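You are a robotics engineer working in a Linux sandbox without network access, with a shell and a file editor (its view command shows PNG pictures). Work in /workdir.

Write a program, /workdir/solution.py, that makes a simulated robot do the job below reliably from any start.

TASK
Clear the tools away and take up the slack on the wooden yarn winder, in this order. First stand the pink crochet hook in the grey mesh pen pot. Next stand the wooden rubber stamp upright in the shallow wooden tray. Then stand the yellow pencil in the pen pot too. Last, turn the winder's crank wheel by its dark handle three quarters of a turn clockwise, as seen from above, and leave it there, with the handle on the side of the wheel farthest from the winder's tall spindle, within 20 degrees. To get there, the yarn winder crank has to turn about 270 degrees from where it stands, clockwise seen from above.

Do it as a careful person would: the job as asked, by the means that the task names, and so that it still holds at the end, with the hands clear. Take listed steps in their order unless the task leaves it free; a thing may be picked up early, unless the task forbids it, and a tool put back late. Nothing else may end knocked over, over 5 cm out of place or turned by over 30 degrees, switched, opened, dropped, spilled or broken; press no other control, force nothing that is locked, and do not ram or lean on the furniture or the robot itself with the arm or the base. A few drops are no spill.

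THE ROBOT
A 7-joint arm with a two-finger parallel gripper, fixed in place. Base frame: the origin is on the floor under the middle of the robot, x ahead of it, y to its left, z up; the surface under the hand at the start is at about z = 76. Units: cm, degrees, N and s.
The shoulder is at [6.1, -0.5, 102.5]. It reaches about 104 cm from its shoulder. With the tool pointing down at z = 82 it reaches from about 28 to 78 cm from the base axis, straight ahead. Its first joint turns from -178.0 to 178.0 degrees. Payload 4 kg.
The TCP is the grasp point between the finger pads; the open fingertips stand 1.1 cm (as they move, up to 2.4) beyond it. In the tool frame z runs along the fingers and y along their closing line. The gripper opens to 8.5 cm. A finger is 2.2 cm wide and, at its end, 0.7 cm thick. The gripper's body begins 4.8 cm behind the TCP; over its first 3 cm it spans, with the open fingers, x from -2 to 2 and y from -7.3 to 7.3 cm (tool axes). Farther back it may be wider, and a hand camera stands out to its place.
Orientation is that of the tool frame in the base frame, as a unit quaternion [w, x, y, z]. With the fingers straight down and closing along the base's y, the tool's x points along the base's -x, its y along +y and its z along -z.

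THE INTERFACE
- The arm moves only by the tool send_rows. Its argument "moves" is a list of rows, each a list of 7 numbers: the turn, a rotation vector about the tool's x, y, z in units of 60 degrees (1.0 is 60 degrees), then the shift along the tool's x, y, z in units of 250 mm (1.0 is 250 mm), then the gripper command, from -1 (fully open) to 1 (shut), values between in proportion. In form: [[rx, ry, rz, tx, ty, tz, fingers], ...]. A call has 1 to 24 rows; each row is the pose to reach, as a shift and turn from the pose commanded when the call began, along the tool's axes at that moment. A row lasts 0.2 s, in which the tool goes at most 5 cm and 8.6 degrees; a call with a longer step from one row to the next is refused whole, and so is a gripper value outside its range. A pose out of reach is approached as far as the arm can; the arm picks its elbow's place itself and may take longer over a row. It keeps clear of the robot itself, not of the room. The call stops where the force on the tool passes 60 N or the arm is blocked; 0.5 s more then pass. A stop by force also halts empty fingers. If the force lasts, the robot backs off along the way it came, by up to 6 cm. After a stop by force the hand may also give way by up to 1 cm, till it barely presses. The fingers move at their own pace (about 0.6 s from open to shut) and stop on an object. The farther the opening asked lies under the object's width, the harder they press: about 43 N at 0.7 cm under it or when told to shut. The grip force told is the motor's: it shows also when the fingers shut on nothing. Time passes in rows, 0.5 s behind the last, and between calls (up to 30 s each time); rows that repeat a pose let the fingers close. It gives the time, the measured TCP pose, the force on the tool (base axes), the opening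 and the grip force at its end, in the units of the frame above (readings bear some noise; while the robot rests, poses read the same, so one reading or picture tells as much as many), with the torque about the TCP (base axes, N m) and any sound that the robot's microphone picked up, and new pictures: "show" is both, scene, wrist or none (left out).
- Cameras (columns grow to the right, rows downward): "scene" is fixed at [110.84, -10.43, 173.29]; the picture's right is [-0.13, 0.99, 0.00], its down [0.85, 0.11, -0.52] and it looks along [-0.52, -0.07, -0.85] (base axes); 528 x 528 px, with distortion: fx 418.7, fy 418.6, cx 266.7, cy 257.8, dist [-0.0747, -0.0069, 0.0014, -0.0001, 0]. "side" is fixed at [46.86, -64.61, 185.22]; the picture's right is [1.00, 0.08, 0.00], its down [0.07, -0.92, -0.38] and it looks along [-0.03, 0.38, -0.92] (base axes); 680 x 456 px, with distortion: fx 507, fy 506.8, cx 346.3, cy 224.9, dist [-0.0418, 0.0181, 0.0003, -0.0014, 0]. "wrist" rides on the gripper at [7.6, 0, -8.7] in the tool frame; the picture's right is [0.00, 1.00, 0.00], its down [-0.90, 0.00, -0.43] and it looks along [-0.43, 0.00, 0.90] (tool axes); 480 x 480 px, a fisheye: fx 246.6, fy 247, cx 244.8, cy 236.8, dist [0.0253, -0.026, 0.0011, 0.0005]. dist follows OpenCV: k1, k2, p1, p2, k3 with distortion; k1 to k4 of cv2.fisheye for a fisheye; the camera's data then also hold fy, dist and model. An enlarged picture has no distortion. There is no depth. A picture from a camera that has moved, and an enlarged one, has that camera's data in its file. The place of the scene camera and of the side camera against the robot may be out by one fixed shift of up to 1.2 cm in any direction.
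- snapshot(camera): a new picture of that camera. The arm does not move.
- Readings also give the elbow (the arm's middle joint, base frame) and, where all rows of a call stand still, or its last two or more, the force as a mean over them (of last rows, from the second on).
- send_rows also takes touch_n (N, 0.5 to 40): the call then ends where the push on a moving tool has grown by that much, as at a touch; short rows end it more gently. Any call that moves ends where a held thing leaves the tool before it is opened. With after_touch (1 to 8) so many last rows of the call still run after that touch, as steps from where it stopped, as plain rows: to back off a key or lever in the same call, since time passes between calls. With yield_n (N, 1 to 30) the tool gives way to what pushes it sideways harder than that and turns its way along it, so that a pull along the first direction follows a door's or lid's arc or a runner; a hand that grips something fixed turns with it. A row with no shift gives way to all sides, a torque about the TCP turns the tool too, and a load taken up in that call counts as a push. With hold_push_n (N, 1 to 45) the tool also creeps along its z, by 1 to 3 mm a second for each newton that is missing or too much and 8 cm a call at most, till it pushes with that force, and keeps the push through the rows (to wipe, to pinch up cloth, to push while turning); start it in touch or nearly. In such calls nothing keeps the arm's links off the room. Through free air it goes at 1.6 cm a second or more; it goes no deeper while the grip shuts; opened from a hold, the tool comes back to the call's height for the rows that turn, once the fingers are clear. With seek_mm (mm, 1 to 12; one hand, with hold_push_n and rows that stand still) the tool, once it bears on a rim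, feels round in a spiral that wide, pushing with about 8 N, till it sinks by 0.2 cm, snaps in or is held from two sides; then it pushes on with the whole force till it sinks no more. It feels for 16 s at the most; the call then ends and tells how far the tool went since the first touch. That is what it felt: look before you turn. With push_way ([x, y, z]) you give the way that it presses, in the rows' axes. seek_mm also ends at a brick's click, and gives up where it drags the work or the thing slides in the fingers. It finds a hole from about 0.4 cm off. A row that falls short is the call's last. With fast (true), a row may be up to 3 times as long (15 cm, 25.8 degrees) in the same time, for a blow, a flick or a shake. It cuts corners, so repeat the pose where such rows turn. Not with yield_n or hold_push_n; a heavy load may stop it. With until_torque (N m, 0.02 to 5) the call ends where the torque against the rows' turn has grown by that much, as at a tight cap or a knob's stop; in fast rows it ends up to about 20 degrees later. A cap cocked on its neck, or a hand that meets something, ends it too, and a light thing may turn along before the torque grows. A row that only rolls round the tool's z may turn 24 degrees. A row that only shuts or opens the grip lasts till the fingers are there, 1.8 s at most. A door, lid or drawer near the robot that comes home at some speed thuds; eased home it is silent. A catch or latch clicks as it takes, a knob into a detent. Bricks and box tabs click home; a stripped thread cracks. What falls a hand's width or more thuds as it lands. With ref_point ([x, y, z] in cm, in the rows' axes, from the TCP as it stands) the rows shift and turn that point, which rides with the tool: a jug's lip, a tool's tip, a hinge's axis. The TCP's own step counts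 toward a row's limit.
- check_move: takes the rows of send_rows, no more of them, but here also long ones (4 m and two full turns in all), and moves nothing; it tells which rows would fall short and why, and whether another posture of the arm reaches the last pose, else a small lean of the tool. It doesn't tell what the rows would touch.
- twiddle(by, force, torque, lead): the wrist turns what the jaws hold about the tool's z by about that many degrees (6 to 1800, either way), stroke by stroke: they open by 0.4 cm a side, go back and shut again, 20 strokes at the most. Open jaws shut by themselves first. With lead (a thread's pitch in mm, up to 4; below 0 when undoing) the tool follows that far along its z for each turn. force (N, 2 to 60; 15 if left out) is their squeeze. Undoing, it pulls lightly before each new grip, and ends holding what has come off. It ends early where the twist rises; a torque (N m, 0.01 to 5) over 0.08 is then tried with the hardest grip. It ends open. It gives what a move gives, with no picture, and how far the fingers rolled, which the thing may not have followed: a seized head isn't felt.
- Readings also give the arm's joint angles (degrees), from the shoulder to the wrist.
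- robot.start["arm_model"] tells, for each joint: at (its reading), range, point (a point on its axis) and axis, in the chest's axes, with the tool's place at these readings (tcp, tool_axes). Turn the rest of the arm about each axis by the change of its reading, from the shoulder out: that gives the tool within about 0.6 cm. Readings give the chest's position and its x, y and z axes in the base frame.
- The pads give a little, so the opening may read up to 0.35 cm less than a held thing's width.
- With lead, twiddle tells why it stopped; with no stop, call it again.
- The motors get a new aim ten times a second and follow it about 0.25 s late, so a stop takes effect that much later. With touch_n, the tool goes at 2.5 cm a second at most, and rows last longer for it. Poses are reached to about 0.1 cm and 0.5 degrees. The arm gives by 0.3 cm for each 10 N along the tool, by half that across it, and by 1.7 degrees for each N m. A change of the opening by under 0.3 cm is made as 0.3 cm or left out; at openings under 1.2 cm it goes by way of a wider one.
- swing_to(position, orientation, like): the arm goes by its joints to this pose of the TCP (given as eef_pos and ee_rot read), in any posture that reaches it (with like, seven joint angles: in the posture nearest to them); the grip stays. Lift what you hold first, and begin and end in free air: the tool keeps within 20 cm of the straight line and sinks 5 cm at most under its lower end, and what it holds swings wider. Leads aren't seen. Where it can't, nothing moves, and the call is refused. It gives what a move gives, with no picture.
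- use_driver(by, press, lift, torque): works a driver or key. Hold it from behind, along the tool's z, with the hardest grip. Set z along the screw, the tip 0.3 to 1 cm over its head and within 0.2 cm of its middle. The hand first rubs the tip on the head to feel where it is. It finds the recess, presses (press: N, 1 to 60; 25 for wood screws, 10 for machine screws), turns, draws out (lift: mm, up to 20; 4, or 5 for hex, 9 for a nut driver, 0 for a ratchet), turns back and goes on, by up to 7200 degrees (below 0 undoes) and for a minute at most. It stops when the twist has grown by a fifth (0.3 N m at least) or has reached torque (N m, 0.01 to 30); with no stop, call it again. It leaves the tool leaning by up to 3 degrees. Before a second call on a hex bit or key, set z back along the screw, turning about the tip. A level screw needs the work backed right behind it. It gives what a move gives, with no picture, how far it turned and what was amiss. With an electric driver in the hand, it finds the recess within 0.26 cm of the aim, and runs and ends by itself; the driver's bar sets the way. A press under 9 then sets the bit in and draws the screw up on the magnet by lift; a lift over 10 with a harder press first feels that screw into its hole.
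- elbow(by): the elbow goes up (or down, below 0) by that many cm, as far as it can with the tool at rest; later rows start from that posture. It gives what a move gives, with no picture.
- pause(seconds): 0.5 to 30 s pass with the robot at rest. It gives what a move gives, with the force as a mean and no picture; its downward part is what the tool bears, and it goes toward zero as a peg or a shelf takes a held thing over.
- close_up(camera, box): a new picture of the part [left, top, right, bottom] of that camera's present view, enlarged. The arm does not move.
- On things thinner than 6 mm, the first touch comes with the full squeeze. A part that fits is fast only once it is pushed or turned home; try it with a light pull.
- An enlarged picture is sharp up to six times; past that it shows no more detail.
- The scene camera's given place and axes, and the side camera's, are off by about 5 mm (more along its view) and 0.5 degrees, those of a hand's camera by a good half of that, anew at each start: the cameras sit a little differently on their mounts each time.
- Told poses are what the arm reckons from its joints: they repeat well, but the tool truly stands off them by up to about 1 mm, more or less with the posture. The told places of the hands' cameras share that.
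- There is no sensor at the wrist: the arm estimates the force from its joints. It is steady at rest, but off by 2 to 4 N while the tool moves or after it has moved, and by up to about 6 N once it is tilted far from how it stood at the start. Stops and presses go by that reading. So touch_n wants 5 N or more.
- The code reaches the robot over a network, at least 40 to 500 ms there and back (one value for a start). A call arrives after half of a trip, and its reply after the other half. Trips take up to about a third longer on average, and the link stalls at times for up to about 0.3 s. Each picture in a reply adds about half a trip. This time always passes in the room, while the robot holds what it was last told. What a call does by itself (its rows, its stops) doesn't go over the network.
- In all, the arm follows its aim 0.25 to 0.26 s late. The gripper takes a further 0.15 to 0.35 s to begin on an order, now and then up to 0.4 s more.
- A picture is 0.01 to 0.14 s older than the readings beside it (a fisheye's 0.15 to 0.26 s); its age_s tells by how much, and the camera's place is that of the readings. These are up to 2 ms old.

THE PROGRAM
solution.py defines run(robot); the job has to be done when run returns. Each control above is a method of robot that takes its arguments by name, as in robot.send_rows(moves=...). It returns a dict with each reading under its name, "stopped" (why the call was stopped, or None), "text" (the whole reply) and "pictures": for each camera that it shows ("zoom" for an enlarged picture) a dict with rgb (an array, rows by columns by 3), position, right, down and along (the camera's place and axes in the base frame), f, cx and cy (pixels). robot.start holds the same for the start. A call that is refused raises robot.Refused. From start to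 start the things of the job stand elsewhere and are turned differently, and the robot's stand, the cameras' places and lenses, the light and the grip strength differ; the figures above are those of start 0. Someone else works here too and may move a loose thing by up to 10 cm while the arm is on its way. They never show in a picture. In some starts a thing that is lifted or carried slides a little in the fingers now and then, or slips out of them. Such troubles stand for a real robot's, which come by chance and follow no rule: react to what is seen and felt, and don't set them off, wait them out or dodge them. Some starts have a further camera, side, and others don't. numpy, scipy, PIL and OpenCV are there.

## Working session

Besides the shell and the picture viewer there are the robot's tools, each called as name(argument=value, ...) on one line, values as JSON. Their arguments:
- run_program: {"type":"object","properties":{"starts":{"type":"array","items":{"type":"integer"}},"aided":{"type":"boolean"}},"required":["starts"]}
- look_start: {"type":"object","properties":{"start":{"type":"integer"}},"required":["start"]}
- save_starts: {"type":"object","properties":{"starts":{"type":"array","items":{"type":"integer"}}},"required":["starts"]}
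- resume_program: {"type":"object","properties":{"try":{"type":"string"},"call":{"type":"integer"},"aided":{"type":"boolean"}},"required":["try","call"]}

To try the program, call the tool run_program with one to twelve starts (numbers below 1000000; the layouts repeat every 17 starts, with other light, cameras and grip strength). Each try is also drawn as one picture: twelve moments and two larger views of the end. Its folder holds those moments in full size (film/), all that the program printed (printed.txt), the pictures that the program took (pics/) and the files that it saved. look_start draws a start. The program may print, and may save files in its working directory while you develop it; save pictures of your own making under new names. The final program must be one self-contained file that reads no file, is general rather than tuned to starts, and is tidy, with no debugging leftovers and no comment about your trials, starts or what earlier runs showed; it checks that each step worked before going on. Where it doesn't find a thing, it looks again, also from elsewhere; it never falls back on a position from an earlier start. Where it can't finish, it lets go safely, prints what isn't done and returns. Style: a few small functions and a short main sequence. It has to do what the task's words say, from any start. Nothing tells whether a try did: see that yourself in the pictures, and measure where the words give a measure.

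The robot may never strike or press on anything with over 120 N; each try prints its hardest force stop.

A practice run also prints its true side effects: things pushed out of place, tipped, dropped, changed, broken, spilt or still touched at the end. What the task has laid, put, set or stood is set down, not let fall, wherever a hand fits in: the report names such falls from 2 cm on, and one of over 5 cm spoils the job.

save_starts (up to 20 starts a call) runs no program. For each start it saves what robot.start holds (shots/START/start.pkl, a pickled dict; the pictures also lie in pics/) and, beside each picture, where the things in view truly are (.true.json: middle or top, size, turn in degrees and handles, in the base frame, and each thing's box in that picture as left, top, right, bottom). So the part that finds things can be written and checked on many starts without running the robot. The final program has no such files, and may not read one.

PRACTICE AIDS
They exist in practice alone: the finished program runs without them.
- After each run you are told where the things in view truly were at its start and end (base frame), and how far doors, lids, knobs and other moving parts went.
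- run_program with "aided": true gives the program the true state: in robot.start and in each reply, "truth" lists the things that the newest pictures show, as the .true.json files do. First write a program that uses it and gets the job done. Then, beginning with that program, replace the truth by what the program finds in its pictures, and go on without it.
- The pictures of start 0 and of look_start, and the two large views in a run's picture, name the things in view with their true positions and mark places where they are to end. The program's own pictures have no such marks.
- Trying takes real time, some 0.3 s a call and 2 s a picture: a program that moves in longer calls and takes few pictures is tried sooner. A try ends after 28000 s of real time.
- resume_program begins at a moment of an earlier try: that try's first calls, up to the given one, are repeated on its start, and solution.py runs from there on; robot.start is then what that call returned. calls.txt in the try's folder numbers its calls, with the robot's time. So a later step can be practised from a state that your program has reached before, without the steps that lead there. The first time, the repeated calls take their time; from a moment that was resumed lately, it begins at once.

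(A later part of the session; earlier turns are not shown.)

```bash
cd /workdir; ls; ls dev; wc -l dev/*.py solution.py; cat dev/base.py
```

```text
dev
dev_v1
pics
runs
shots
solution.py
start0
a.png
base.py
build.sh
cam.py
colstat.py
debug.py
exp1.py
featview.py
final.py
job.py
lib.py
m_arm.py
m_scene0.png
m_scene1.png
m_side0.png
m_side1.png
m_wrist0.png
m_wrist1.png
mont.py
runpics.py
see.py
summ.py
t_edge.py
t_plan.py
t_see.py
truth.py
   177 dev/base.py
    36 dev/cam.py
    28 dev/colstat.py
    81 dev/debug.py
    61 dev/exp1.py
    12 dev/featview.py
   813 dev/final.py
   404 dev/job.py
     1 dev/lib.py
    30 dev/m_arm.py
    10 dev/mont.py
    12 dev/runpics.py
   232 dev/see.py
    27 dev/summ.py
    21 dev/t_edge.py
    42 dev/t_plan.py
    20 dev/t_see.py
    14 dev/truth.py
   894 solution.py
  2915 total
"""Stands the crochet hook and the pencil in the pen pot and the stamp in the tray, then turns the winder's crank.

Lengths are in cm and angles in degrees; a pose is a 4 x 4 matrix in the base frame.
"""
import collections
import contextlib
import heapq
import itertools

import cv2
import numpy as np
from scipy.interpolate import RegularGridInterpolator, interp1d
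from scipy.ndimage import maximum_filter
from scipy.optimize import minimize
from scipy.spatial import ConvexHull, cKDTree
from scipy.spatial.transform import Rotation, Slerp

TABLE = 76.0
FULL_OPENING = 8.5
LIFT = 12.0
CRANK = 3.6


class Trouble(Exception):
    """A step did not work out."""


# ---------------------------------------------------------------- geometry

def shift(x=0.0, y=0.0, z=0.0):
    pose = np.eye(4)
    pose[:3, 3] = x, y, z
    return pose


def turn(axes, *angles):
    pose = np.eye(4)
    pose[:3, :3] = Rotation.from_euler(axes, angles, degrees=True).as_matrix().reshape(3, 3)
    return pose


def apply(pose, points):
    return np.asarray(points, float) @ pose[:3, :3].T + pose[:3, 3]


def azimuth(vector):
    return np.degrees(np.arctan2(vector[1], vector[0]))


def wrap(angle):
    return (angle + 180) % 360 - 180


def ramp(values, none, full):
    return np.clip((values - none) / (full - none), 0, 1)


def hand_pose(point, heading, lean, roll=0, at=(0, 0, 0)):
    """The hand with its spot `at` on `point`, its camera towards `heading` and its fingers leaning that way."""
    return shift(*point) @ turn("ZYX", heading, -lean, 180 + roll) @ shift(*-np.array(at, float))


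def bearings(pose, at, twist):
    """A hand pose as azimuth, radius and height of its spot `at`, then twist (as near `twist` as it can be), lean, roll."""
    point = apply(pose, at)
    heading, pitch, roll = Rotation.from_matrix(pose[:3, :3]).as_euler("ZYX", degrees=True)
    return np.array([azimuth(point), np.hypot(*point[:2]), point[2],
                     twist + wrap(heading - azimuth(point) - twist), -pitch, wrap(roll - 180)])


def box(x, y, z, step=0.5):
    """Points on the faces of a box with the given spans."""
    grid = np.meshgrid(*[np.linspace(a, b, int((b - a) / step) + 2) for a, b in (x, y, z)], indexing="ij")
    points = np.stack(grid, -1)
    return np.vstack([np.take(points, [0, -1], axis).reshape(-1, 3) for axis in range(3)])


def lathe(profile, x=0.0, y=0.0, step=0.5):
    """Points on an upright round shape with the given (radius, height) profile."""
    rings = np.vstack([np.linspace(a, b, int(np.hypot(*np.subtract(b, a)) / step) + 2)
                       for a, b in zip(profile, profile[1:])])
    around = np.linspace(0, 2 * np.pi, max(12, int(2 * np.pi * rings[:, 0].max() / step)), endpoint=False)
    return np.vstack([np.c_[x + r * np.cos(around), y + r * np.sin(around), 0 * around + z] for r, z in rings])


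def gripper_parts(opening):
    """The convex parts of the gripper in the tool frame: pads, links, knuckles and palm."""
    pad = opening / 2
    finger = [box((-1.1, 1.1), (pad, pad + 0.75), (-1.4, 2.4)), box((-0.9, 0.9), (pad, pad + 1.5), (-1.4, 1), 1),
              box((-1.4, 1.4), (pad, pad + 3), (-4.5, -1.4), 1), box((-2, 2), (2, pad / 2 + 5.4), (-9, -4.5), 1)]
    return finger + [part * [1, -1, 1] for part in finger] + [lathe([(0, -4.8), (2, -4.8), (3.8, -9.8)], step=1.5)]


def hand_points(opening):
    """The outline of the gripper, its cameras and the wrist in the tool frame."""
    return np.vstack(gripper_parts(opening) + [box((-5.3, 9.7), (-1.7, 1.7), (-12, -8), 1),
                                               box((0, 7.7), (-4.5, 4.5), (-16.5, -13), 1.5),
                                               lathe([(3.8, -9.8), (3.8, -24), (6, -27), (6, -35)], step=1.5)])


# ---------------------------------------------------------------- the arm

class Arm:
    def __init__(self, robot):
        self.robot, self.now, self.opening = robot, robot.start, FULL_OPENING
        model = robot.start["arm_model"]
        joints = np.array(model["point"] + [model["tcp"]]) + robot.start["chest position"]
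        self.shoulder = np.append(joints[0, :2], joints[1, 2])
        self.links = np.linalg.norm(np.diff(joints[[1, 3, 5, 7]], axis=0), axis=1)
        self.limits = np.array(model["range"])
        self.limits[4], self.limits[5, 0] = (-110, 110), 0

    @property
    def pose(self):
        pose = shift(*self.now["eef_pos"])
        pose[:3, :3] = Rotation.from_quat(self.now["ee_rot"], scalar_first=True).as_matrix()
        return pose

    def postures(self, poses):
        """Joint angles [posture, pose, joint] for several places of the elbow, with the wrist bent downward."""
        upper, fore, hand = self.links
        wrist = poses[:, :3, 3] - hand * poses[:, :3, 2] - self.shoulder
        span = np.linalg.norm(wrist, axis=1)
        bend = np.arccos(np.clip((span ** 2 - upper ** 2 - fore ** 2) / (2 * upper * fore), -1, 1))
        pitch = np.arccos(wrist[:, 2] / span) - np.arctan2(fore * np.sin(bend), upper + fore * np.cos(bend))
        upright = Rotation.from_euler("ZY", np.c_[np.arctan2(wrist[:, 1], wrist[:, 0]), pitch])
        tool = Rotation.from_matrix(poses[:, :3, :3]) * Rotation.from_euler("Z", np.pi)
        found = []
        for swivel in np.radians([0.1, 15, -15, 30, -30]):
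            arm = Rotation.from_rotvec(swivel * wrist / span[:, None]) * upright
            root = arm.as_euler("ZYZ", degrees=True) * [1, 1, -1]
            root = np.where(np.abs(root[:, 2:]) > 110, root * [1, -1, 1] + [180, 0, 180], root)
            end = ((arm * Rotation.from_euler("Y", bend[:, None])).inv() * tool).as_euler("ZYZ", degrees=True)
            found.append(wrap(np.c_[root, np.degrees(bend), end * [-1, 1, -1]]))
        return np.array(found)

    def ease(self, paths):
        """For each path of poses, the joint angles to begin it with and its strain: near 0 if easy, 2 at a limit."""
        joints = self.postures(paths.reshape(-1, 4, 4)).reshape(-1, *paths.shape[:2], 7)
        room = np.minimum(joints - self.limits[:, 0], self.limits[:, 1] - joints).min(axis=(2, 3))
        jump = np.abs(np.diff(joints, axis=2, prepend=joints[:, :, :1])).max(axis=(2, 3))
        travel = np.abs(joints[:, :, 0] - self.now["joint angles"]).max(axis=2)
        strain = np.exp((10 - room) / 8) + (jump / 60) ** 4 + (travel + np.abs(joints[:, :, 0, 2])) / 1000
        strain += 10 * (room < 3)
        return joints[strain.argmin(axis=0), np.arange(len(paths)), 0], strain.min(axis=0)

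    def move(self, *poses, pace=3.5, **options):
        """Goes through the poses at `pace` cm a row; tells why it stopped early, if it did."""
        poses = np.array([self.pose, *poses])
        points, turns = poses[:, :3, 3], Rotation.from_matrix(poses[:, :3, :3])
        effort = np.maximum(np.linalg.norm(np.diff(points, axis=0), axis=1) / pace,
                            np.degrees((turns[:-1].inv() * turns[1:]).magnitude()) / 7)
        times = np.append(0, np.cumsum(effort + 1e-6))
        ticks = np.linspace(0, times[-1], int(times[-1]) + 2)[1:]
        for some in np.array_split(ticks, np.ceil(len(ticks) / 24)):
            back = np.linalg.inv(self.pose)
            twists = (Rotation.from_matrix(back[:3, :3]) * Slerp(times, turns)(some)).as_rotvec(degrees=True)
            rows = np.c_[twists / 60, apply(back, interp1d(times, points, axis=0)(some)) / 25,
                         np.full(len(some), 1 - 2 * self.opening / FULL_OPENING)]
            self.now = self.robot.send_rows(moves=rows.tolist(), **options)
            if self.now["stopped"]:
                return self.now["stopped"]
        error = np.linalg.inv(poses[-1]) @ self.pose
        if np.linalg.norm(error[:3, 3]) > 1.5 or Rotation.from_matrix(error[:3, :3]).magnitude() > 0.1:
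            return "the arm fell short"
        return None

    def swing(self, goal, joints):
        turned = Rotation.from_matrix(goal[:3, :3]).as_quat(scalar_first=True)
        self.now = self.robot.swing_to(position=goal[:3, 3].tolist(), orientation=turned.tolist(),
                                       like=joints.tolist())
        return self.now["stopped"]

    def grip(self, opening):
        self.opening = opening
        self.now = self.robot.send_rows(moves=[[0] * 6 + [1 - 2 * opening / FULL_OPENING]] * 2)
        return self.now["grip_width"]
```

```bash
cd /workdir; cat dev/see.py
```

```text
# ---------------------------------------------------------------- the things

def rod(first, last, radius):
    """Points on a round stick along x."""
    return apply(turn("Y", 90), lathe([(radius, first), (radius, last)]))


def turned(pose, step, period=360):
    """The pose at each `step` of a turn about the vertical."""
    return [turn("Z", yaw) @ pose for yaw in range(0, period, step)]


class Thing:
    """A thing's look: convex parts in its `colour`, convex `other` parts, and the ways it may rest on the table."""

    def __init__(self, name, colour, parts, other, rests, cell=0.15, least=0.35, walls=None):
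        self.name, self.colour, self.rests, self.cell, self.least = name, colour, rests, cell, least
        self.points = np.vstack(walls or parts + other)
        self.parts, self.other = [[part[ConvexHull(part).vertices] for part in group] for group in (parts, other)]
        self.radius = np.linalg.norm(self.points, axis=1).max()


BALL = 2.35
HOOK = Thing("crochet hook", "pink", [rod(-7.5, 7.5, 0.3)], [], turned(shift(z=0.3), 4, 180), least=0.3)
PENCIL = Thing("pencil", "yellow", [rod(-6.8, 6.8, 0.4)], [rod(-8.6, 8.6, 0.4)], turned(shift(z=0.4), 4, 180),
               least=0.3)
STAMP = Thing("rubber stamp", "wood",
              [lathe([(1.4 * np.sin(angle), BALL - 1.45 * np.cos(angle)) for angle in np.linspace(0.4, np.pi, 7)]),
               lathe([(0.7, -1.7), (0.7, 1.2)]), box((-3, 3), (-1.4, 1.4), (-3.4, -1.7))],
              [box((-2.9, 2.9), (-1.3, 1.3), (-3.8, -3.4))],
              turned(shift(z=3.8), 15, 180) + turned(shift(z=1.4) @ turn("X", 90), 15)
              + turned(shift(z=2.25) @ turn("Y", 111), 15))
POT = Thing("pen pot", "grey",
            [lathe([(0, 0), (4, 0), (4, 0.8)])]
            + [apply(pose, box((3.6, 3.95), (-0.7, 0.7), (9.3, 9.8))) for pose in turned(np.eye(4), 20)],
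            [lathe([(4, 0), (4, 9.8)])], [np.eye(4)], walls=[lathe([(4, 0), (4, 9.8), (3.7, 9.8)])])
TRAY = Thing("tray", "wood", [box((-13, 13), (-8.5, 8.5), (0, 3))], [], turned(np.eye(4), 6, 180), cell=0.3,
             walls=[wall * [side, side, 1] for side in (1, -1)
                    for wall in (box((12.2, 13), (-8.5, 8.5), (0, 3)), box((-13, 13), (7.7, 8.5), (0, 3)))])
WINDER = Thing("yarn winder", "wood",
               [box((-6.7, 23.3), (-4, 4), (0, 1.6)), lathe([(4.6, 2.2), (4.6, 3.4), (0, 3.4)]),
                lathe([(4.2, 3.3), (4.2, 3.8), (0, 3.8)], x=12), lathe([(1.9, 3.8), (1.5, 12.5), (0, 12.5)], x=12)],
               [lathe([(0.2, 1.6), (0.2, 7.4), (0.8, 8.2), (0, 9)], x=22)], turned(np.eye(4), 6), cell=0.25)
HANDLE = Thing("crank handle", "dark", [lathe([(0.6, 3.4), (0.97, 8.2), (0.6, 9), (0, 9.2)])], [], [], cell=0.12)
GIFT = Thing("gift box", "red", [box((-6.7, 6.7), (-6.7, 6.7), (0, 8.2))], [], turned(np.eye(4), 10, 90), cell=0.3)


# ---------------------------------------------------------------- seeing

def project(picture, points):
    axes = np.array([picture["right"], picture["down"], picture["along"]])
    x, y, z = np.moveaxis((points - picture["position"]) @ axes.T, -1, 0)
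    across = np.hypot(x, y) + 1e-9
    angle = np.minimum(np.arctan2(across, z), 1.3)
    k = picture["dist"]
    if picture["model"] == "fisheye":
        radius = angle * np.polyval([k[3], k[2], k[1], k[0], 1], angle ** 2)
    else:
        radius = np.tan(angle) * np.polyval([k[4], k[1], k[0], 1], np.minimum(np.tan(angle) ** 2, 1))
    return np.float32([picture["cx"] + picture["f"] * radius * x / across,
                       picture["cy"] + picture["fy"] * radius * y / across])


def draw(outlines, shape):
    mask = np.zeros(shape, np.uint8)
    for outline in outlines:
        cv2.fillConvexPoly(mask, cv2.convexHull(np.ascontiguousarray(outline * 16, np.int32)), 255, cv2.LINE_AA, 4)
    return np.float32(mask) / 255


def disc(radius):
    return cv2.getStructuringElement(cv2.MORPH_ELLIPSE, (2 * round(radius) + 1,) * 2)


def tones(picture, xs, ys):
    """Lightness, warmth (red over blue) and rosiness (lack of green) on a grid on the table, as logarithms."""
    x, y = np.meshgrid(xs, ys)
    rgb = cv2.remap(picture["rgb"], *project(picture, np.dstack([x, y, 0 * x + TABLE])), cv2.INTER_LINEAR)
    red, green, blue = np.moveaxis(np.log(rgb.astype(np.float32) + 4), -1, 0)
    return np.dstack([(red + green + blue) / 3, red - blue, (red + blue) / 2 - green])


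def colours(picture, xs, ys):
    """How much each spot of a grid on the table shows each colour, judged against the table's own brown."""
    around = np.arange(-50, 50, 1.0)
    sample = tones(picture, xs.mean() + around, ys.mean() + around).reshape(-1, 3)
    brown = sample[(sample[:, 0] > 4) & (np.abs(sample[:, 1] - 0.4) < 0.3) & (np.abs(sample[:, 2]) < 0.08)]
    if len(brown) < 100:
        brown = sample
    table = np.median(brown[brown[:, 1] >= np.percentile(brown[:, 1], 40)], axis=0)
    light, warm, rosy = np.moveaxis(tones(picture, xs, ys) - table, -1, 0)
    lit = ramp(light, -0.9, -0.6)
    return {"pink": ramp(rosy, 0.04, 0.22) * ramp(warm, 0.45, 0.25) * lit,
            "red": ramp(rosy, 0.15, 0.3) * ramp(warm, 0.25, 0.45),
            "yellow": ramp(rosy, -0.07, -0.2) * ramp(warm, -0.3, -0.15) * lit,
            "wood": ramp(warm + 0.35 * light - rosy, 0.06, 0.2) * ramp(np.abs(rosy), 0.2, 0.14) * lit,
            "grey": ramp(warm, -0.12, -0.3) * ramp(np.abs(rosy - 0.02), 0.1, 0.06) * ramp(light, 0.75, 0.55) * lit,
            "dark": ramp(light - 3 * rosy, -0.05, -0.45) * ramp(warm, -0.25, -0.1),
            "clutter": ramp(np.abs(warm) + 2 * np.abs(rosy) + 0.25 * np.abs(light), 0.14, 0.26),
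            "hidden": ramp(light, -0.5, -0.7) * ramp(warm, -0.1, -0.2)}


def edges(image):
    """The direction of an image's edges as two layers, with the angle doubled; of length near 1 at distinct edges."""
    dy, dx = np.gradient(np.atleast_3d(cv2.GaussianBlur(image, (0, 0), 0.8)), axis=(0, 1))
    strength = (dx ** 2 + dy ** 2).sum(axis=2) + 0.015 ** 2
    return [(dx ** 2 - dy ** 2).sum(axis=2) / strength, (2 * dx * dy).sum(axis=2) / strength]


def edge_score(layers, whole, ball):
    """How well the edge layers follow both the ball's outline and the rest of the whole outline."""
    template, near = edges(0.04 * (whole + ball)), cv2.dilate(ball, disc(3))
    weights = [part / (np.hypot(*template) * part).sum() for part in (near, 1 - near)]
    first, second = [sum(cv2.matchTemplate(layer, line * weight, cv2.TM_CCORR) for layer, line in zip(layers, template))
                     for weight in weights]
    return 1.5 * np.sqrt(first.clip(0) * second.clip(0))


class View:
    """A picture laid flat on the table around a spot, for matching one thing's outline against it.

    The match goes by colour. In close pictures of the stamp it goes by edges too, as the tray is of the same wood.
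    """

    def __init__(self, picture, thing, centre, reach, covers=()):
        self.thing, self.eye = thing, np.asarray(picture["position"])
        close = self.eye[2] < TABLE + 60
        self.cell, self.corner = thing.cell * (1 if close else 2), np.asarray(centre[:2]) - reach
        xs, ys = self.corner[:, None] + np.arange(0, 2 * reach, self.cell)
        found = colours(picture, xs, ys)
        seen = 1 - found["hidden"]
        for cover, pose in covers:
            outline = draw([self.flatten(pose, part) for part in cover.parts], seen.shape)
            seen = seen * (1 - cv2.dilate(outline, disc(0.3 / self.cell)))
        layers = [found[thing.colour], 1]
        if close and thing is STAMP:
            layers += [layer - cv2.GaussianBlur(layer, (0, 0), 5) for layer in edges(tones(picture, xs, ys))]
        self.layers = [np.float32(layer * seen) for layer in layers]

    def flatten(self, pose, points):
        """The cells of the view in which the points appear."""
        points = apply(pose, points)
        spread = (self.eye[2] - TABLE) / np.maximum(self.eye[2] - points[:, 2:], 3)
        return (self.eye[:2] + (points[:, :2] - self.eye[:2]) * spread - self.corner) / self.cell

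    def match(self, pose, slack=0):
        """The best score within `slack` cells of the pose, and the pose moved there."""
        outlines = [self.flatten(pose, part) for part in self.thing.parts + self.thing.other]
        low = np.floor(np.vstack(outlines).min(axis=0)).astype(int) - 5
        size = np.ceil(np.vstack(outlines).max(axis=0)).astype(int) + 5 - low
        if size.max() > 2 * len(self.layers[0]):
            return 0.0, pose
        outlines, count = [outline - low for outline in outlines], len(self.thing.parts)
        inside = draw(outlines[:count], size[::-1])
        whole = np.maximum(inside, draw(outlines[count:], size[::-1]))
        ring = cv2.dilate(whole, disc(4)) - whole
        colour, seen, *lines = [cv2.warpAffine(layer, np.c_[np.eye(2), slack - low], (size + 2 * slack).tolist(),
                                               flags=cv2.INTER_NEAREST) for layer in self.layers]
        (on, on_seen), (off, off_seen) = [[cv2.matchTemplate(layer, mask / mask.sum(), cv2.TM_CCORR)
                                           for layer in (colour, seen)] for mask in (inside, ring)]
        score = on / (0.2 + 0.8 * on_seen) - (off + 0.4 * (1 - off_seen) ** 2) / (0.2 + 0.8 * off_seen)
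        if lines:
            score = (score.clip(0) * (1 - off) + edge_score(lines, whole, draw(outlines[:1], size[::-1])) * (1 + off)) / 2
        row, column = np.unravel_index(score.argmax(), score.shape)
        return float(score.max()), shift((column - slack) * self.cell, (row - slack) * self.cell) @ pose

    def refine(self, pose):
        """The best score near the pose, and the pose that has it."""
        def moved(change):
            return shift(*pose[:3, 3]) @ shift(*change[:2]) @ turn("Z", 5 * change[2]) @ shift(*-pose[:3, 3]) @ pose

        pose = self.match(pose, 6)[1]
        best = minimize(lambda change: -self.match(moved(change))[0], np.zeros(3), method="Nelder-Mead",
                        options={"initial_simplex": np.vstack([np.zeros(3), 0.4 * np.eye(3)]), "xatol": 0.02})
        return -best.fun, moved(best.x)


def search(picture, thing, centre, reach, covers=()):
    """The best score for the thing within `reach` of `centre`, and the pose that has it."""
    view = View(picture, thing, centre, reach + 2 * thing.radius, covers)
    tiles = int(np.ceil(reach / max((view.eye[2] - TABLE) / 10, thing.radius / 2)))
    offsets = (np.arange(tiles) * 2 + 1 - tiles) * reach / tiles
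    window = int(2 * (reach / tiles + thing.radius) / view.cell)
    amount = cv2.boxFilter(np.float32(view.layers[0] > 0.5), -1, (window, window), normalize=False) * view.cell ** 2
    found = []
    for x, y in itertools.product(centre[0] + offsets, centre[1] + offsets):
        column, row = np.int32(([x, y] - view.corner) / view.cell)
        if amount[row, column] > thing.radius / 5:
            found += [view.match(shift(x, y, TABLE) @ rest, int(reach / tiles / view.cell) + 2) for rest in thing.rests]
    found.sort(key=lambda match: -match[0])
    return max((view.refine(pose) for _, pose in found[:6]), key=lambda match: match[0], default=(0, None))


def find_handle(picture, winder):
    """How clearly the picture shows the crank's handle, and at what angle from the spindle's side, anticlockwise."""
    view = View(picture, HANDLE, winder[:2, 3], 25)
    circle = [winder @ pose for pose in turned(shift(CRANK), 6)]
    score, pose = view.refine(max(circle, key=lambda pose: view.match(pose, 2)[0]))
    spot = (np.linalg.inv(winder) @ pose)[:2, 3]
    return score * (abs(np.hypot(*spot) - CRANK) < 1), azimuth(spot)


def find(picture, thing, centre, reach, covers=()):
    """The pose at which the picture shows the thing, or None. The handle tells the winder's two ends apart."""
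    score, pose = search(picture, thing, centre, reach, covers)
    if score < thing.least:
        return None
    if thing is WINDER:
        ways = [(score, pose), View(picture, thing, pose[:2, 3], 45).refine(pose @ shift(16.6) @ turn("Z", 180))]
        pose = max(ways, key=lambda way: way[0] + find_handle(picture, way[1])[0])[1]
    return pose


def find_standing(pictures, stick, pot):
    """The best score that all the pictures give to the stick leaning in the pot, and its pose."""
    views = [View(picture, stick, pot[:2, 3], 35) for picture in pictures]

    def leaning(x, y, towards):
        way = np.array([3.3 * np.cos(towards / 3.3) - x, 3.3 * np.sin(towards / 3.3) - y, 9.2])
        return (shift(*pot[:3, 3]) @ shift(x, y, 0.6) @ turn("ZY", azimuth(way), azimuth((np.hypot(*way[:2]), -way[2])))
                @ shift(stick.radius))

    def misfit(guess):
        return max(-view.match(leaning(*guess), 3)[0] for view in views) + max(np.hypot(*guess[:2]) - 3.4, 0)

    feet = [foot for foot in itertools.product(np.linspace(-3.2, 3.2, 5), repeat=2) if np.hypot(*foot) < 3.6]
    guess = min(([*foot, towards] for foot in feet for towards in np.arange(0, 20.7, 0.8)), key=misfit)
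    best = minimize(misfit, guess, method="Nelder-Mead",
                    options={"initial_simplex": guess + np.vstack([np.zeros(3), 0.6 * np.eye(3)]), "xatol": 0.05})
    return -best.fun, leaning(*best.x)
```

```bash
cd /workdir; cat dev/job.py
```

```text
# ---------------------------------------------------------------- grasps and goals

Option = collections.namedtuple("Option", "cost pose opening width", defaults=[None])
Load = collections.namedtuple("Load", "thing held grasp joints")
SET_ASIDE = 3.0


def stick_grasps(stick, pose):
    """Leaning grasps near either end, with the fingers' lowest corner on the table."""
    ends = [pose @ turn("Z", flip) @ shift(2.6 - stick.radius) for flip in (0, 180)]
    return [Option(cost, hand_pose((*end[:2, 3], TABLE), azimuth(end[:3, 0]), lean, at=(-1.1, 0, 2.4)), 3.0, 0.75)
            for end in ends for lean, cost in ((25, 0), (15, 0.3), (35, 0.2))]


def pot_goals(bench, stick):
    """The stick slanting in the pot, with its foot on the floor."""
    floor = shift(*bench.places[POT][:3, 3]) @ shift(z=0.5)
    return [(cost + 0.1 * abs(aside), floor @ turn("Z", yaw) @ shift(slant / 12, aside) @ turn("Y", 90 - slant)
             @ shift(-stick.radius) @ turn("Z", flip))
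            for yaw, flip, aside in itertools.product(range(0, 360, 10), (0, 180), (0, 1.2, -1.2))
            for slant, cost in ((20, 0), (10, 0.3))]


def pinch(cost, hand, opening, width, rest):
    """The grasp of what lies at the origin of `hand`, as deep as the table allows, unless `rest` is in the way."""
    tips = apply(hand, box((-1.1, 1.1), (-opening / 2 - 0.75, opening / 2 + 0.75), (2.4, 2.4), 9))
    back = max((TABLE + 0.15 - tips[:, 2].min()) / -hand[2, 2], 0.9)
    hand = hand @ shift(z=-back)
    x, y, z = apply(np.linalg.inv(hand), rest).T
    blocked = (np.abs(x) < 1.3) & (np.abs(y) > width / 2 - 0.2) & (np.abs(y) < opening / 2 + 1.5) & (z < 2.7)
    return [] if blocked.any() or back > 1.95 else [Option(cost + max(back - 1.5, 0), hand, opening, width)]


def stamp_grasps(stamp, pose):
    """Grasps of the stamp by its ball and, if it lies, by either end of its block."""
    standing, points, heights = pose[2, 2] > 0.5, apply(pose, stamp.points), stamp.points[:, 2]
    leans, rolls = ((0, 15, 30, 45), (0,)) if standing else (range(-45, 46, 15), (0, 15, -15))
    grasps = []
    for heading, lean, roll in itertools.product(range(0, 360, 10), leans, rolls):
        hand = hand_pose(apply(pose, (0, 0, BALL)), heading, lean, roll)
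        grasps += pinch(abs(lean) / 200 + abs(roll) / 50, hand, 5.0 if standing else 4.4, 2.8, points[heights < 0.8])
    for end, angle, side in itertools.product((2.2, -2.2), range(0, 360, 15), (90, -90)):
        hand = pose @ shift(end, 0, -2.75) @ turn("ZX", angle, side)
        if hand[2, 2] < -0.7:
            grasps += pinch(0.3, hand, 3.8, 2.1, points[heights > -1.5])
    return grasps


def tray_goals(bench, stamp):
    """The stamp upright in the tray. A lying one may be set aside instead, on open table with its ball this way."""
    floor, pose = bench.places[TRAY] @ shift(z=0.3), bench.places[stamp]
    goals = [(np.hypot(x / 7, y / 2.5) / 4, floor @ shift(x, y, 3.8) @ turn("Z", yaw))
             for x in (0, -3.5, 3.5, -7, 7) for y in (0, -2.5, 2.5) for yaw in range(0, 360, 15)]
    if pose[2, 2] < 0.5:
        for cost, spot in bench.open_spots(stamp):
            goals += [(SET_ASIDE + cost + (yaw / 90) ** 2, shift(*spot[:2]) @ turn("Z", yaw + azimuth(-spot))
                       @ turn("Z", -azimuth(pose[:3, 2])) @ shift(*-pose[:2, 3]) @ pose) for yaw in range(-90, 91, 30)]
    return goals


# ---------------------------------------------------------------- working at the table

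class Bench:
    """The arm, what it holds, and where the things were last seen."""

    def __init__(self, robot):
        self.robot, self.arm = robot, Arm(robot)
        self.places, self.missed = {}, []
        self.load = self.picture = self.dropped = None
        self.cameras = [camera for camera in ("scene", "side") if camera in robot.start["pictures"]]
        for camera, thing in itertools.product(self.cameras, (WINDER, TRAY, POT, GIFT, HOOK, PENCIL, STAMP)):
            if thing not in self.places:
                self.note(robot.start["pictures"][camera], thing, (20, 0), 90)

    # looking

    def snap(self):
        """Takes a wrist picture, with the gripper blacked out."""
        picture = self.robot.snapshot(camera="wrist")["pictures"]["wrist"]
        parts = [project(picture, apply(self.arm.pose, part)).T for part in gripper_parts(self.arm.now["grip_width"])]
        self.picture = {**picture, "rgb": picture["rgb"] * (draw(parts, picture["rgb"].shape[:2]) == 0)[..., None]}

    def covers(self, picture, thing):
        """The wooden things that could be taken for the stamp."""
        wooden = (WINDER,) if picture is self.picture else (WINDER, TRAY)
        return [(cover, self.places[cover]) for cover in wooden if cover in self.places and thing is STAMP]

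    def note(self, picture, thing, centre, reach):
        """Notes where the picture shows the thing; tells whether it does."""
        pose = find(picture, thing, centre, reach, self.covers(picture, thing))
        if pose is not None:
            self.places[thing] = pose
        return pose is not None

    def middle(self, thing):
        return apply(self.places[thing], thing.points).mean(axis=0)

    def match_again(self, thing):
        """The thing's pose in the last wrist picture, near where it was, or None."""
        pose = self.places[thing]
        view = View(self.picture, thing, pose[:2, 3], 25 + thing.radius, self.covers(self.picture, thing))
        score, seen = view.refine(pose)
        return seen if score > thing.least else None

    def confirm(self, thing):
        """Looks at the thing from where the hand is, to see that it still is where it was."""
        self.snap()
        seen = self.match_again(thing)
        if seen is None or np.linalg.norm((seen - self.places[thing])[:3, 3]) > 1.3:
            raise Trouble(f"the {thing.name} is not where it was")

    def look_at(self, spot, side=0):
        """Brings the wrist camera over the spot and takes a picture; tells whether it could."""
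        options = [Option(abs(lean - 10) / 100 + abs(yaw) / 200,
                          hand_pose((*spot[:2], TABLE), azimuth(spot) + side + yaw, lean, at=(1.5, 0, 27)),
                          self.arm.opening) for yaw in (0, 30, -30) for lean in (0, 10, 20, 30, 40, 50)]
        for _, option, joints in self.rank(options):
            with contextlib.suppress(Trouble):
                self.travel(option.pose, joints)
            if np.abs(joints - self.arm.now["joint angles"]).max() > 20:
                self.check(self.arm.swing(option.pose, joints))
            self.snap()
            return True
        return False

    def hints(self, thing):
        """Spots to look for the thing: where it was last, where the fixed cameras show it, then all over the table."""
        if thing in self.places:
            yield self.middle(thing)
        for camera in self.cameras:
            if self.note(self.robot.snapshot(camera=camera)["pictures"][camera], thing, (20, 0), 90):
                yield self.middle(thing)
        centre = np.mean([pose[:3, 3] for pose in self.places.values()] or [self.arm.pose[:3, 3]], axis=0)
        for radius, yaw in itertools.product((50, 78), (0, -20, -40, 20, 40)):
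            yield apply(turn("Z", azimuth(centre) + yaw), (radius, 0, TABLE))

    def locate(self, thing):
        """Finds the thing and ends with a close look at it from above."""
        for spot in self.hints(thing):
            for reach in (18, 8):
                if not self.look_at(spot):
                    break
                if thing is STAMP and WINDER in self.places and (seen := self.match_again(WINDER)) is not None:
                    self.places[WINDER] = seen
                if not self.note(self.picture, thing, spot, reach):
                    break
                if np.hypot(*(self.middle(thing) - spot)[:2]) < 6:
                    return
                spot = self.middle(thing)
        raise Trouble(f"the {thing.name} was not found")

    # planning

    def obstacles(self, but=None):
        return np.vstack([np.zeros((1, 3))] + [apply(pose, thing.points) for thing, pose in self.places.items()
                                               if thing is not but])

    def open_spots(self, thing):
        """The best few spots of bare table between the things, each with a cost."""
        others, spots = cKDTree(self.obstacles(thing)), []
        for (a, b), part in itertools.product(itertools.combinations(self.places, 2), (0.25, 0.5, 0.75)):
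            spot = self.middle(a) * part + self.middle(b) * (1 - part)
            xs, ys = spot[:2, None] + np.arange(-7, 7, 0.4)
            pictures = [self.picture] + [self.robot.start["pictures"][camera] for camera in self.cameras]
            clutter = min(colours(picture, xs, ys)["clutter"].mean() for picture in pictures)
            spots.append((4 * clutter + max(13 - others.query(spot)[0], 0) / 3 + abs(np.hypot(*spot[:2]) - 62) / 20, spot))
        return sorted(spots, key=lambda spot: spot[0])[:4]

    def risk(self, grasp):
        """The cost of setting the fingertips down on clutter, or as in a try that missed."""
        tip = box((-1.1, 1.1), (grasp.opening / 2, grasp.opening / 2 + 0.75), (2.4, 2.4))
        tips = apply(grasp.pose, np.vstack([tip, tip * [1, -1, 1]]))
        again = sum(np.abs((grasp.pose - pose)[:3] * [4, 4, 4, 1]).max() < 1.5 for pose in self.missed)
        return again + self.clutter(tips[:, 1::-1]).mean() * (tips[:, 2].min() < TABLE + 1.5)

    def rank(self, options, but=None, held=None):
        """The hand poses that are in reach and clear of things from above, cheapest first: (cost, option, joints)."""
        heights = (LIFT, 8, 5, 2.5, 1, 0) if but else (0,)
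        paths = np.array([[shift(z=height) @ option.pose for height in heights] for option in options])
        joints, strain = self.arm.ease(paths)
        obstacles = cKDTree(self.obstacles(but))
        queue = sorted((option.cost + strain[index], False, index) for index, option in enumerate(options))
        while queue and queue[0][0] < 10:
            cost, checked, index = heapq.heappop(queue)
            if checked:
                yield cost, options[index], joints[index]
                continue
            hand = hand_points(options[index].opening)
            if apply(paths[index, -1], hand)[:, 2].min() > TABLE - 0.1:
                cost += crowding(obstacles, hand, paths[index])
                if held is not None:
                    cost += crowding(obstacles, apply(held, but.points), paths[index], 0.3)
                heapq.heappush(queue, (cost, True, index))

    def plan(self, thing, grasps, goals):
        """The best way to take the thing and set it down: (grasp, its joints, hand at the goal, its joints)."""
        pose, best, tried = self.places[thing], (np.inf, None), set()
        xs, ys = pose[:2, 3:] + np.arange(-12, 12, 0.2)
        self.clutter = RegularGridInterpolator((ys, xs), colours(self.picture, xs, ys)["clutter"])
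        options = [grasp._replace(cost=grasp.cost + self.risk(grasp)) for grasp in grasps]
        for cost, grasp, joints in self.rank(options, thing):
            held = np.linalg.inv(grasp.pose) @ pose
            kind = tuple(np.round(4 * held[:3, 2]))
            if cost > best[0]:
                break
            if kind in tried:
                continue
            tried.add(kind)
            ends = [Option(extra, goal @ np.linalg.inv(held), grasp.opening) for extra, goal in goals
                    if cost + extra < best[0]]
            ends = [end for end in ends if end.pose[2, 2] < -0.25]
            for extra, end, end_joints in itertools.islice(self.rank(ends, thing, held), bool(ends)):
                best = min(best, (cost + extra, (grasp, joints, end, end_joints)), key=lambda plan: plan[0])
        if best[1] is None:
            raise Trouble(f"there is no safe way to move the {thing.name}")
        return best[1]

    def routes(self, goal, joints):
        """Ways to the goal, or to just above it, that keep the hand and its load clear of things but no higher."""
        points, at, margin = hand_points(self.arm.opening), np.zeros(3), 4
        if self.load:
            points = np.vstack([points, apply(self.load.held, self.load.thing.points)])
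            at, margin = self.load.held[:3, 3], 1.7
        ground, obstacles = np.full((400, 400), TABLE + 1.8), self.obstacles()
        np.maximum.at(ground, tuple(np.int32(obstacles[:, :2].T + 200)), obstacles[:, 2])
        ground = maximum_filter(ground, 5)
        first, last = bearings(self.arm.pose, at, self.arm.now["joint angles"][6]), bearings(goal, at, joints[6])
        part = np.linspace(0, 1, 31)
        for bulge, (begin, end) in itertools.product((0, 7, -7, 14), ((0.4, 0.8), (0.1, 0.7), (0, 1))):
            tilt = ramp(part, begin, end)
            way = first + np.c_[part, part, part, ramp(part, 0, end), tilt, tilt] * (last - first)
            way[:, 1] += bulge * np.sin(np.pi * part)
            poses = [turn("Z", yaw) @ hand_pose((radius, 0, z), *angles, at=at) for yaw, radius, z, *angles in way]
            spots = np.array([apply(pose, points).T for pose in poses])
            lifts = (ground[np.int32(spots[:, 0] + 200), np.int32(spots[:, 1] + 200)] + margin - spots[:, 2]).max(axis=1)
            lifts = maximum_filter(lifts.clip(0), 3)
            yield ((way[:, 2] + lifts).mean() / 5 + abs(bulge) / 25,
                   [shift(z=lift) @ pose for lift, pose in zip(lifts, poses)])

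    # moving

    def check(self, stopped):
        if self.load and self.arm.now["grip_width"] < 0.2:
            self.dropped = self.load.thing
            self.places[self.dropped], self.load = shift(*(self.arm.pose @ self.load.held)[:2, 3], TABLE), None
            raise Trouble(f"the {self.dropped.name} slipped out")
        if stopped:
            raise Trouble(stopped)

    def travel(self, goal, joints):
        costs, routes = zip(*self.routes(goal, joints))
        self.check(self.arm.move(*routes[np.argmin(costs + self.arm.ease(np.array(routes))[1])]))

    def pick(self, thing, grasp, joints):
        self.arm.grip(grasp.opening)
        self.missed.append(grasp.pose)
        self.travel(shift(z=LIFT) @ grasp.pose, joints)
        self.confirm(thing)
        self.check(self.arm.move(shift(z=4) @ grasp.pose, pace=2.5))
        if self.arm.move(shift(z=0 if thing is STAMP else -0.8) @ grasp.pose, pace=0.5, touch_n=6):
            self.arm.move(shift(z=0.1) @ self.arm.pose)
        if self.arm.pose[2, 3] > grasp.pose[2, 3] + 2:
            raise Trouble(f"the fingers met something beside the {thing.name}")
        if abs(self.arm.grip(0) - grasp.width) > 0.4:
            raise Trouble(f"the fingers did not close on the {thing.name}")
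        if thing is not STAMP:
            self.confirm(thing)
        self.missed.pop()
        self.load = Load(thing, np.linalg.inv(grasp.pose) @ self.places.pop(thing), grasp, joints)

    def put(self, pose, joints, target=None):
        """Carries the load to where the hand has this pose, lowers it till it stands, and lets it go."""
        self.travel(pose, joints)
        if target:
            self.confirm(target)
        for _ in range(2):
            if self.arm.pose[2, 3] > pose[2, 3] + 1:
                self.arm.move(shift(z=-1.5) @ pose, pace=0.5, touch_n=5)
                self.check(None)
        if self.arm.pose[2, 3] > pose[2, 3] + 2:
            raise Trouble(f"the {self.load.thing.name} met something on its way down")
        if target:
            self.snap(); self.match_again(target)
        load, self.load, self.dropped = self.load, None, None
        self.places[load.thing] = self.arm.pose @ load.held
        self.arm.grip(load.grasp.opening)
        back = shift(z=3) @ self.arm.pose @ shift(z=-3)
        self.check(self.arm.move(back, pace=1) or self.arm.move(shift(z=8) @ back))

    def transfer(self, thing, target, grasps, goals):
        grasp, joints, end, end_joints = self.plan(thing, grasps(thing, self.places[thing]), goals(self, thing))
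        self.pick(thing, grasp, joints)
        self.put(end.pose, end_joints, target if end.cost < SET_ASIDE else None)

    def let_go(self):
        """Puts back what the hand holds, opens the fingers and lifts them clear."""
        if self.load:
            self.put(self.load.grasp.pose, self.load.joints)
        if self.arm.opening < 2:
            self.arm.grip(self.arm.now["grip_width"] + 2.5)
        if self.arm.pose[2, 3] < TABLE + LIFT:
            self.arm.move(shift(z=LIFT) @ self.arm.pose, pace=2)


def crowding(obstacles, points, poses, room=0.9):
    """A cost that rises steeply as the points come nearer than `room` to the obstacles at any of the poses."""
    gap = obstacles.query(np.vstack([apply(pose, points) for pose in poses]), distance_upper_bound=4)[0].min()
    return np.exp((room - gap) / 0.35)


# ---------------------------------------------------------------- the steps
# Each one looks first: it tells that its part of the job is done, or else works at it.

def stands_in_pot(bench, stick):
    """Whether two looks from different sides show the stick standing in the pot."""
    pot, above = bench.places[POT], bench.picture
    if find_standing([above], stick, pot)[0] < stick.least:
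        return False
    bench.look_at(apply(turn("Z", -10), pot[:3, 3]) * [0.9, 0.9, 1])
    score, pose = find_standing([above, bench.picture], stick, pot)
    if score > stick.least:
        bench.places[stick] = pose
    return score > stick.least


def stand_in_pot(bench, stick):
    bench.locate(POT)
    if stands_in_pot(bench, stick):
        return True
    bench.locate(stick)
    bench.transfer(stick, POT, stick_grasps, pot_goals)
    return False


def stand_in_tray(bench, stamp):
    bench.locate(TRAY)
    bench.locate(stamp)
    pose = np.linalg.inv(bench.places[TRAY]) @ bench.places[stamp]
    if pose[2, 2] > 0.9 and abs(pose[0, 3]) < 10 and abs(pose[1, 3]) < 5.5 and bench.dropped is not stamp:
        return True
    bench.transfer(stamp, TRAY, stamp_grasps, tray_goals)
    return False


def crank_stroke(bench, start, sweep):
    """Takes the handle lightly and leads it `sweep` degrees clockwise round the wheel's axis."""
    arm, winder, obstacles = bench.arm, bench.places[WINDER], cKDTree(bench.obstacles())
    arc = [apply(winder @ turn("Z", angle), (CRANK, 0, 7.6)) for angle in np.linspace(start, start - sweep, 16)]
    choices = []
    for heading, lean in itertools.product(range(-60, 61, 20), (0, 10, 20, 30, 40)):
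        way = [hand_pose(spot, azimuth(winder[:2, 3]) + heading, lean, at=(0, 0, 1)) for spot in arc]
        path = [shift(z=8) @ way[0], *way, shift(z=8) @ way[-1]]
        (joints,), (strain,) = arm.ease(np.array([path]))
        choices.append((strain + lean / 100 + crowding(obstacles, hand_points(4.5), path), joints, path))
    cost, joints, path = min(choices, key=lambda choice: choice[0])
    if cost > 8:
        raise Trouble("the crank is out of reach")
    arm.grip(4.5)
    bench.travel(path[0], joints)
    bench.check(arm.move(shift(z=4) @ path[1]) or arm.move(path[1], pace=0.5, touch_n=8))
    arm.grip(1.6)
    aside = shift(y=np.clip(np.dot(arm.now["ft_force"], arm.pose[:3, 1]) / 50, -0.5, 0.5))
    bench.check(arm.move(*[pose @ aside for pose in path[1:-1]], pace=0.4))
    arm.grip(4.5)
    bench.check(arm.move(path[-1], pace=2))


def turn_crank(bench, winder):
    bench.locate(winder)
    score, angle = find_handle(bench.picture, bench.places[winder])
    if score < HANDLE.least:
        raise Trouble("the crank's handle was not found")
    left = (angle - 135) % 360 - 45
    if abs(left) < 9:
        return True
    crank_stroke(bench, angle, left / np.ceil(abs(left) / 110))
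    return False


def finish(bench, step, thing):
    """Works at a step till a look shows it done; tells whether that came about."""
    for _ in range(10):
        try:
            bench.let_go()
            if step(bench, thing):
                return True
        except (Trouble, bench.robot.Refused) as trouble:
            print(trouble)
    return False


def run(robot):
    bench = Bench(robot)
    steps = [("stand the crochet hook in the pen pot", stand_in_pot, HOOK),
             ("stand the stamp in the tray", stand_in_tray, STAMP),
             ("stand the pencil in the pen pot", stand_in_pot, PENCIL),
             ("turn the crank", turn_crank, WINDER)]
    while steps and finish(bench, *steps[0][1:]):
        steps.pop(0)
    with contextlib.suppress(Trouble, robot.Refused):
        bench.let_go()
    print("Not done: " + "; ".join(step[0] for step in steps) if steps else "Done.")
```

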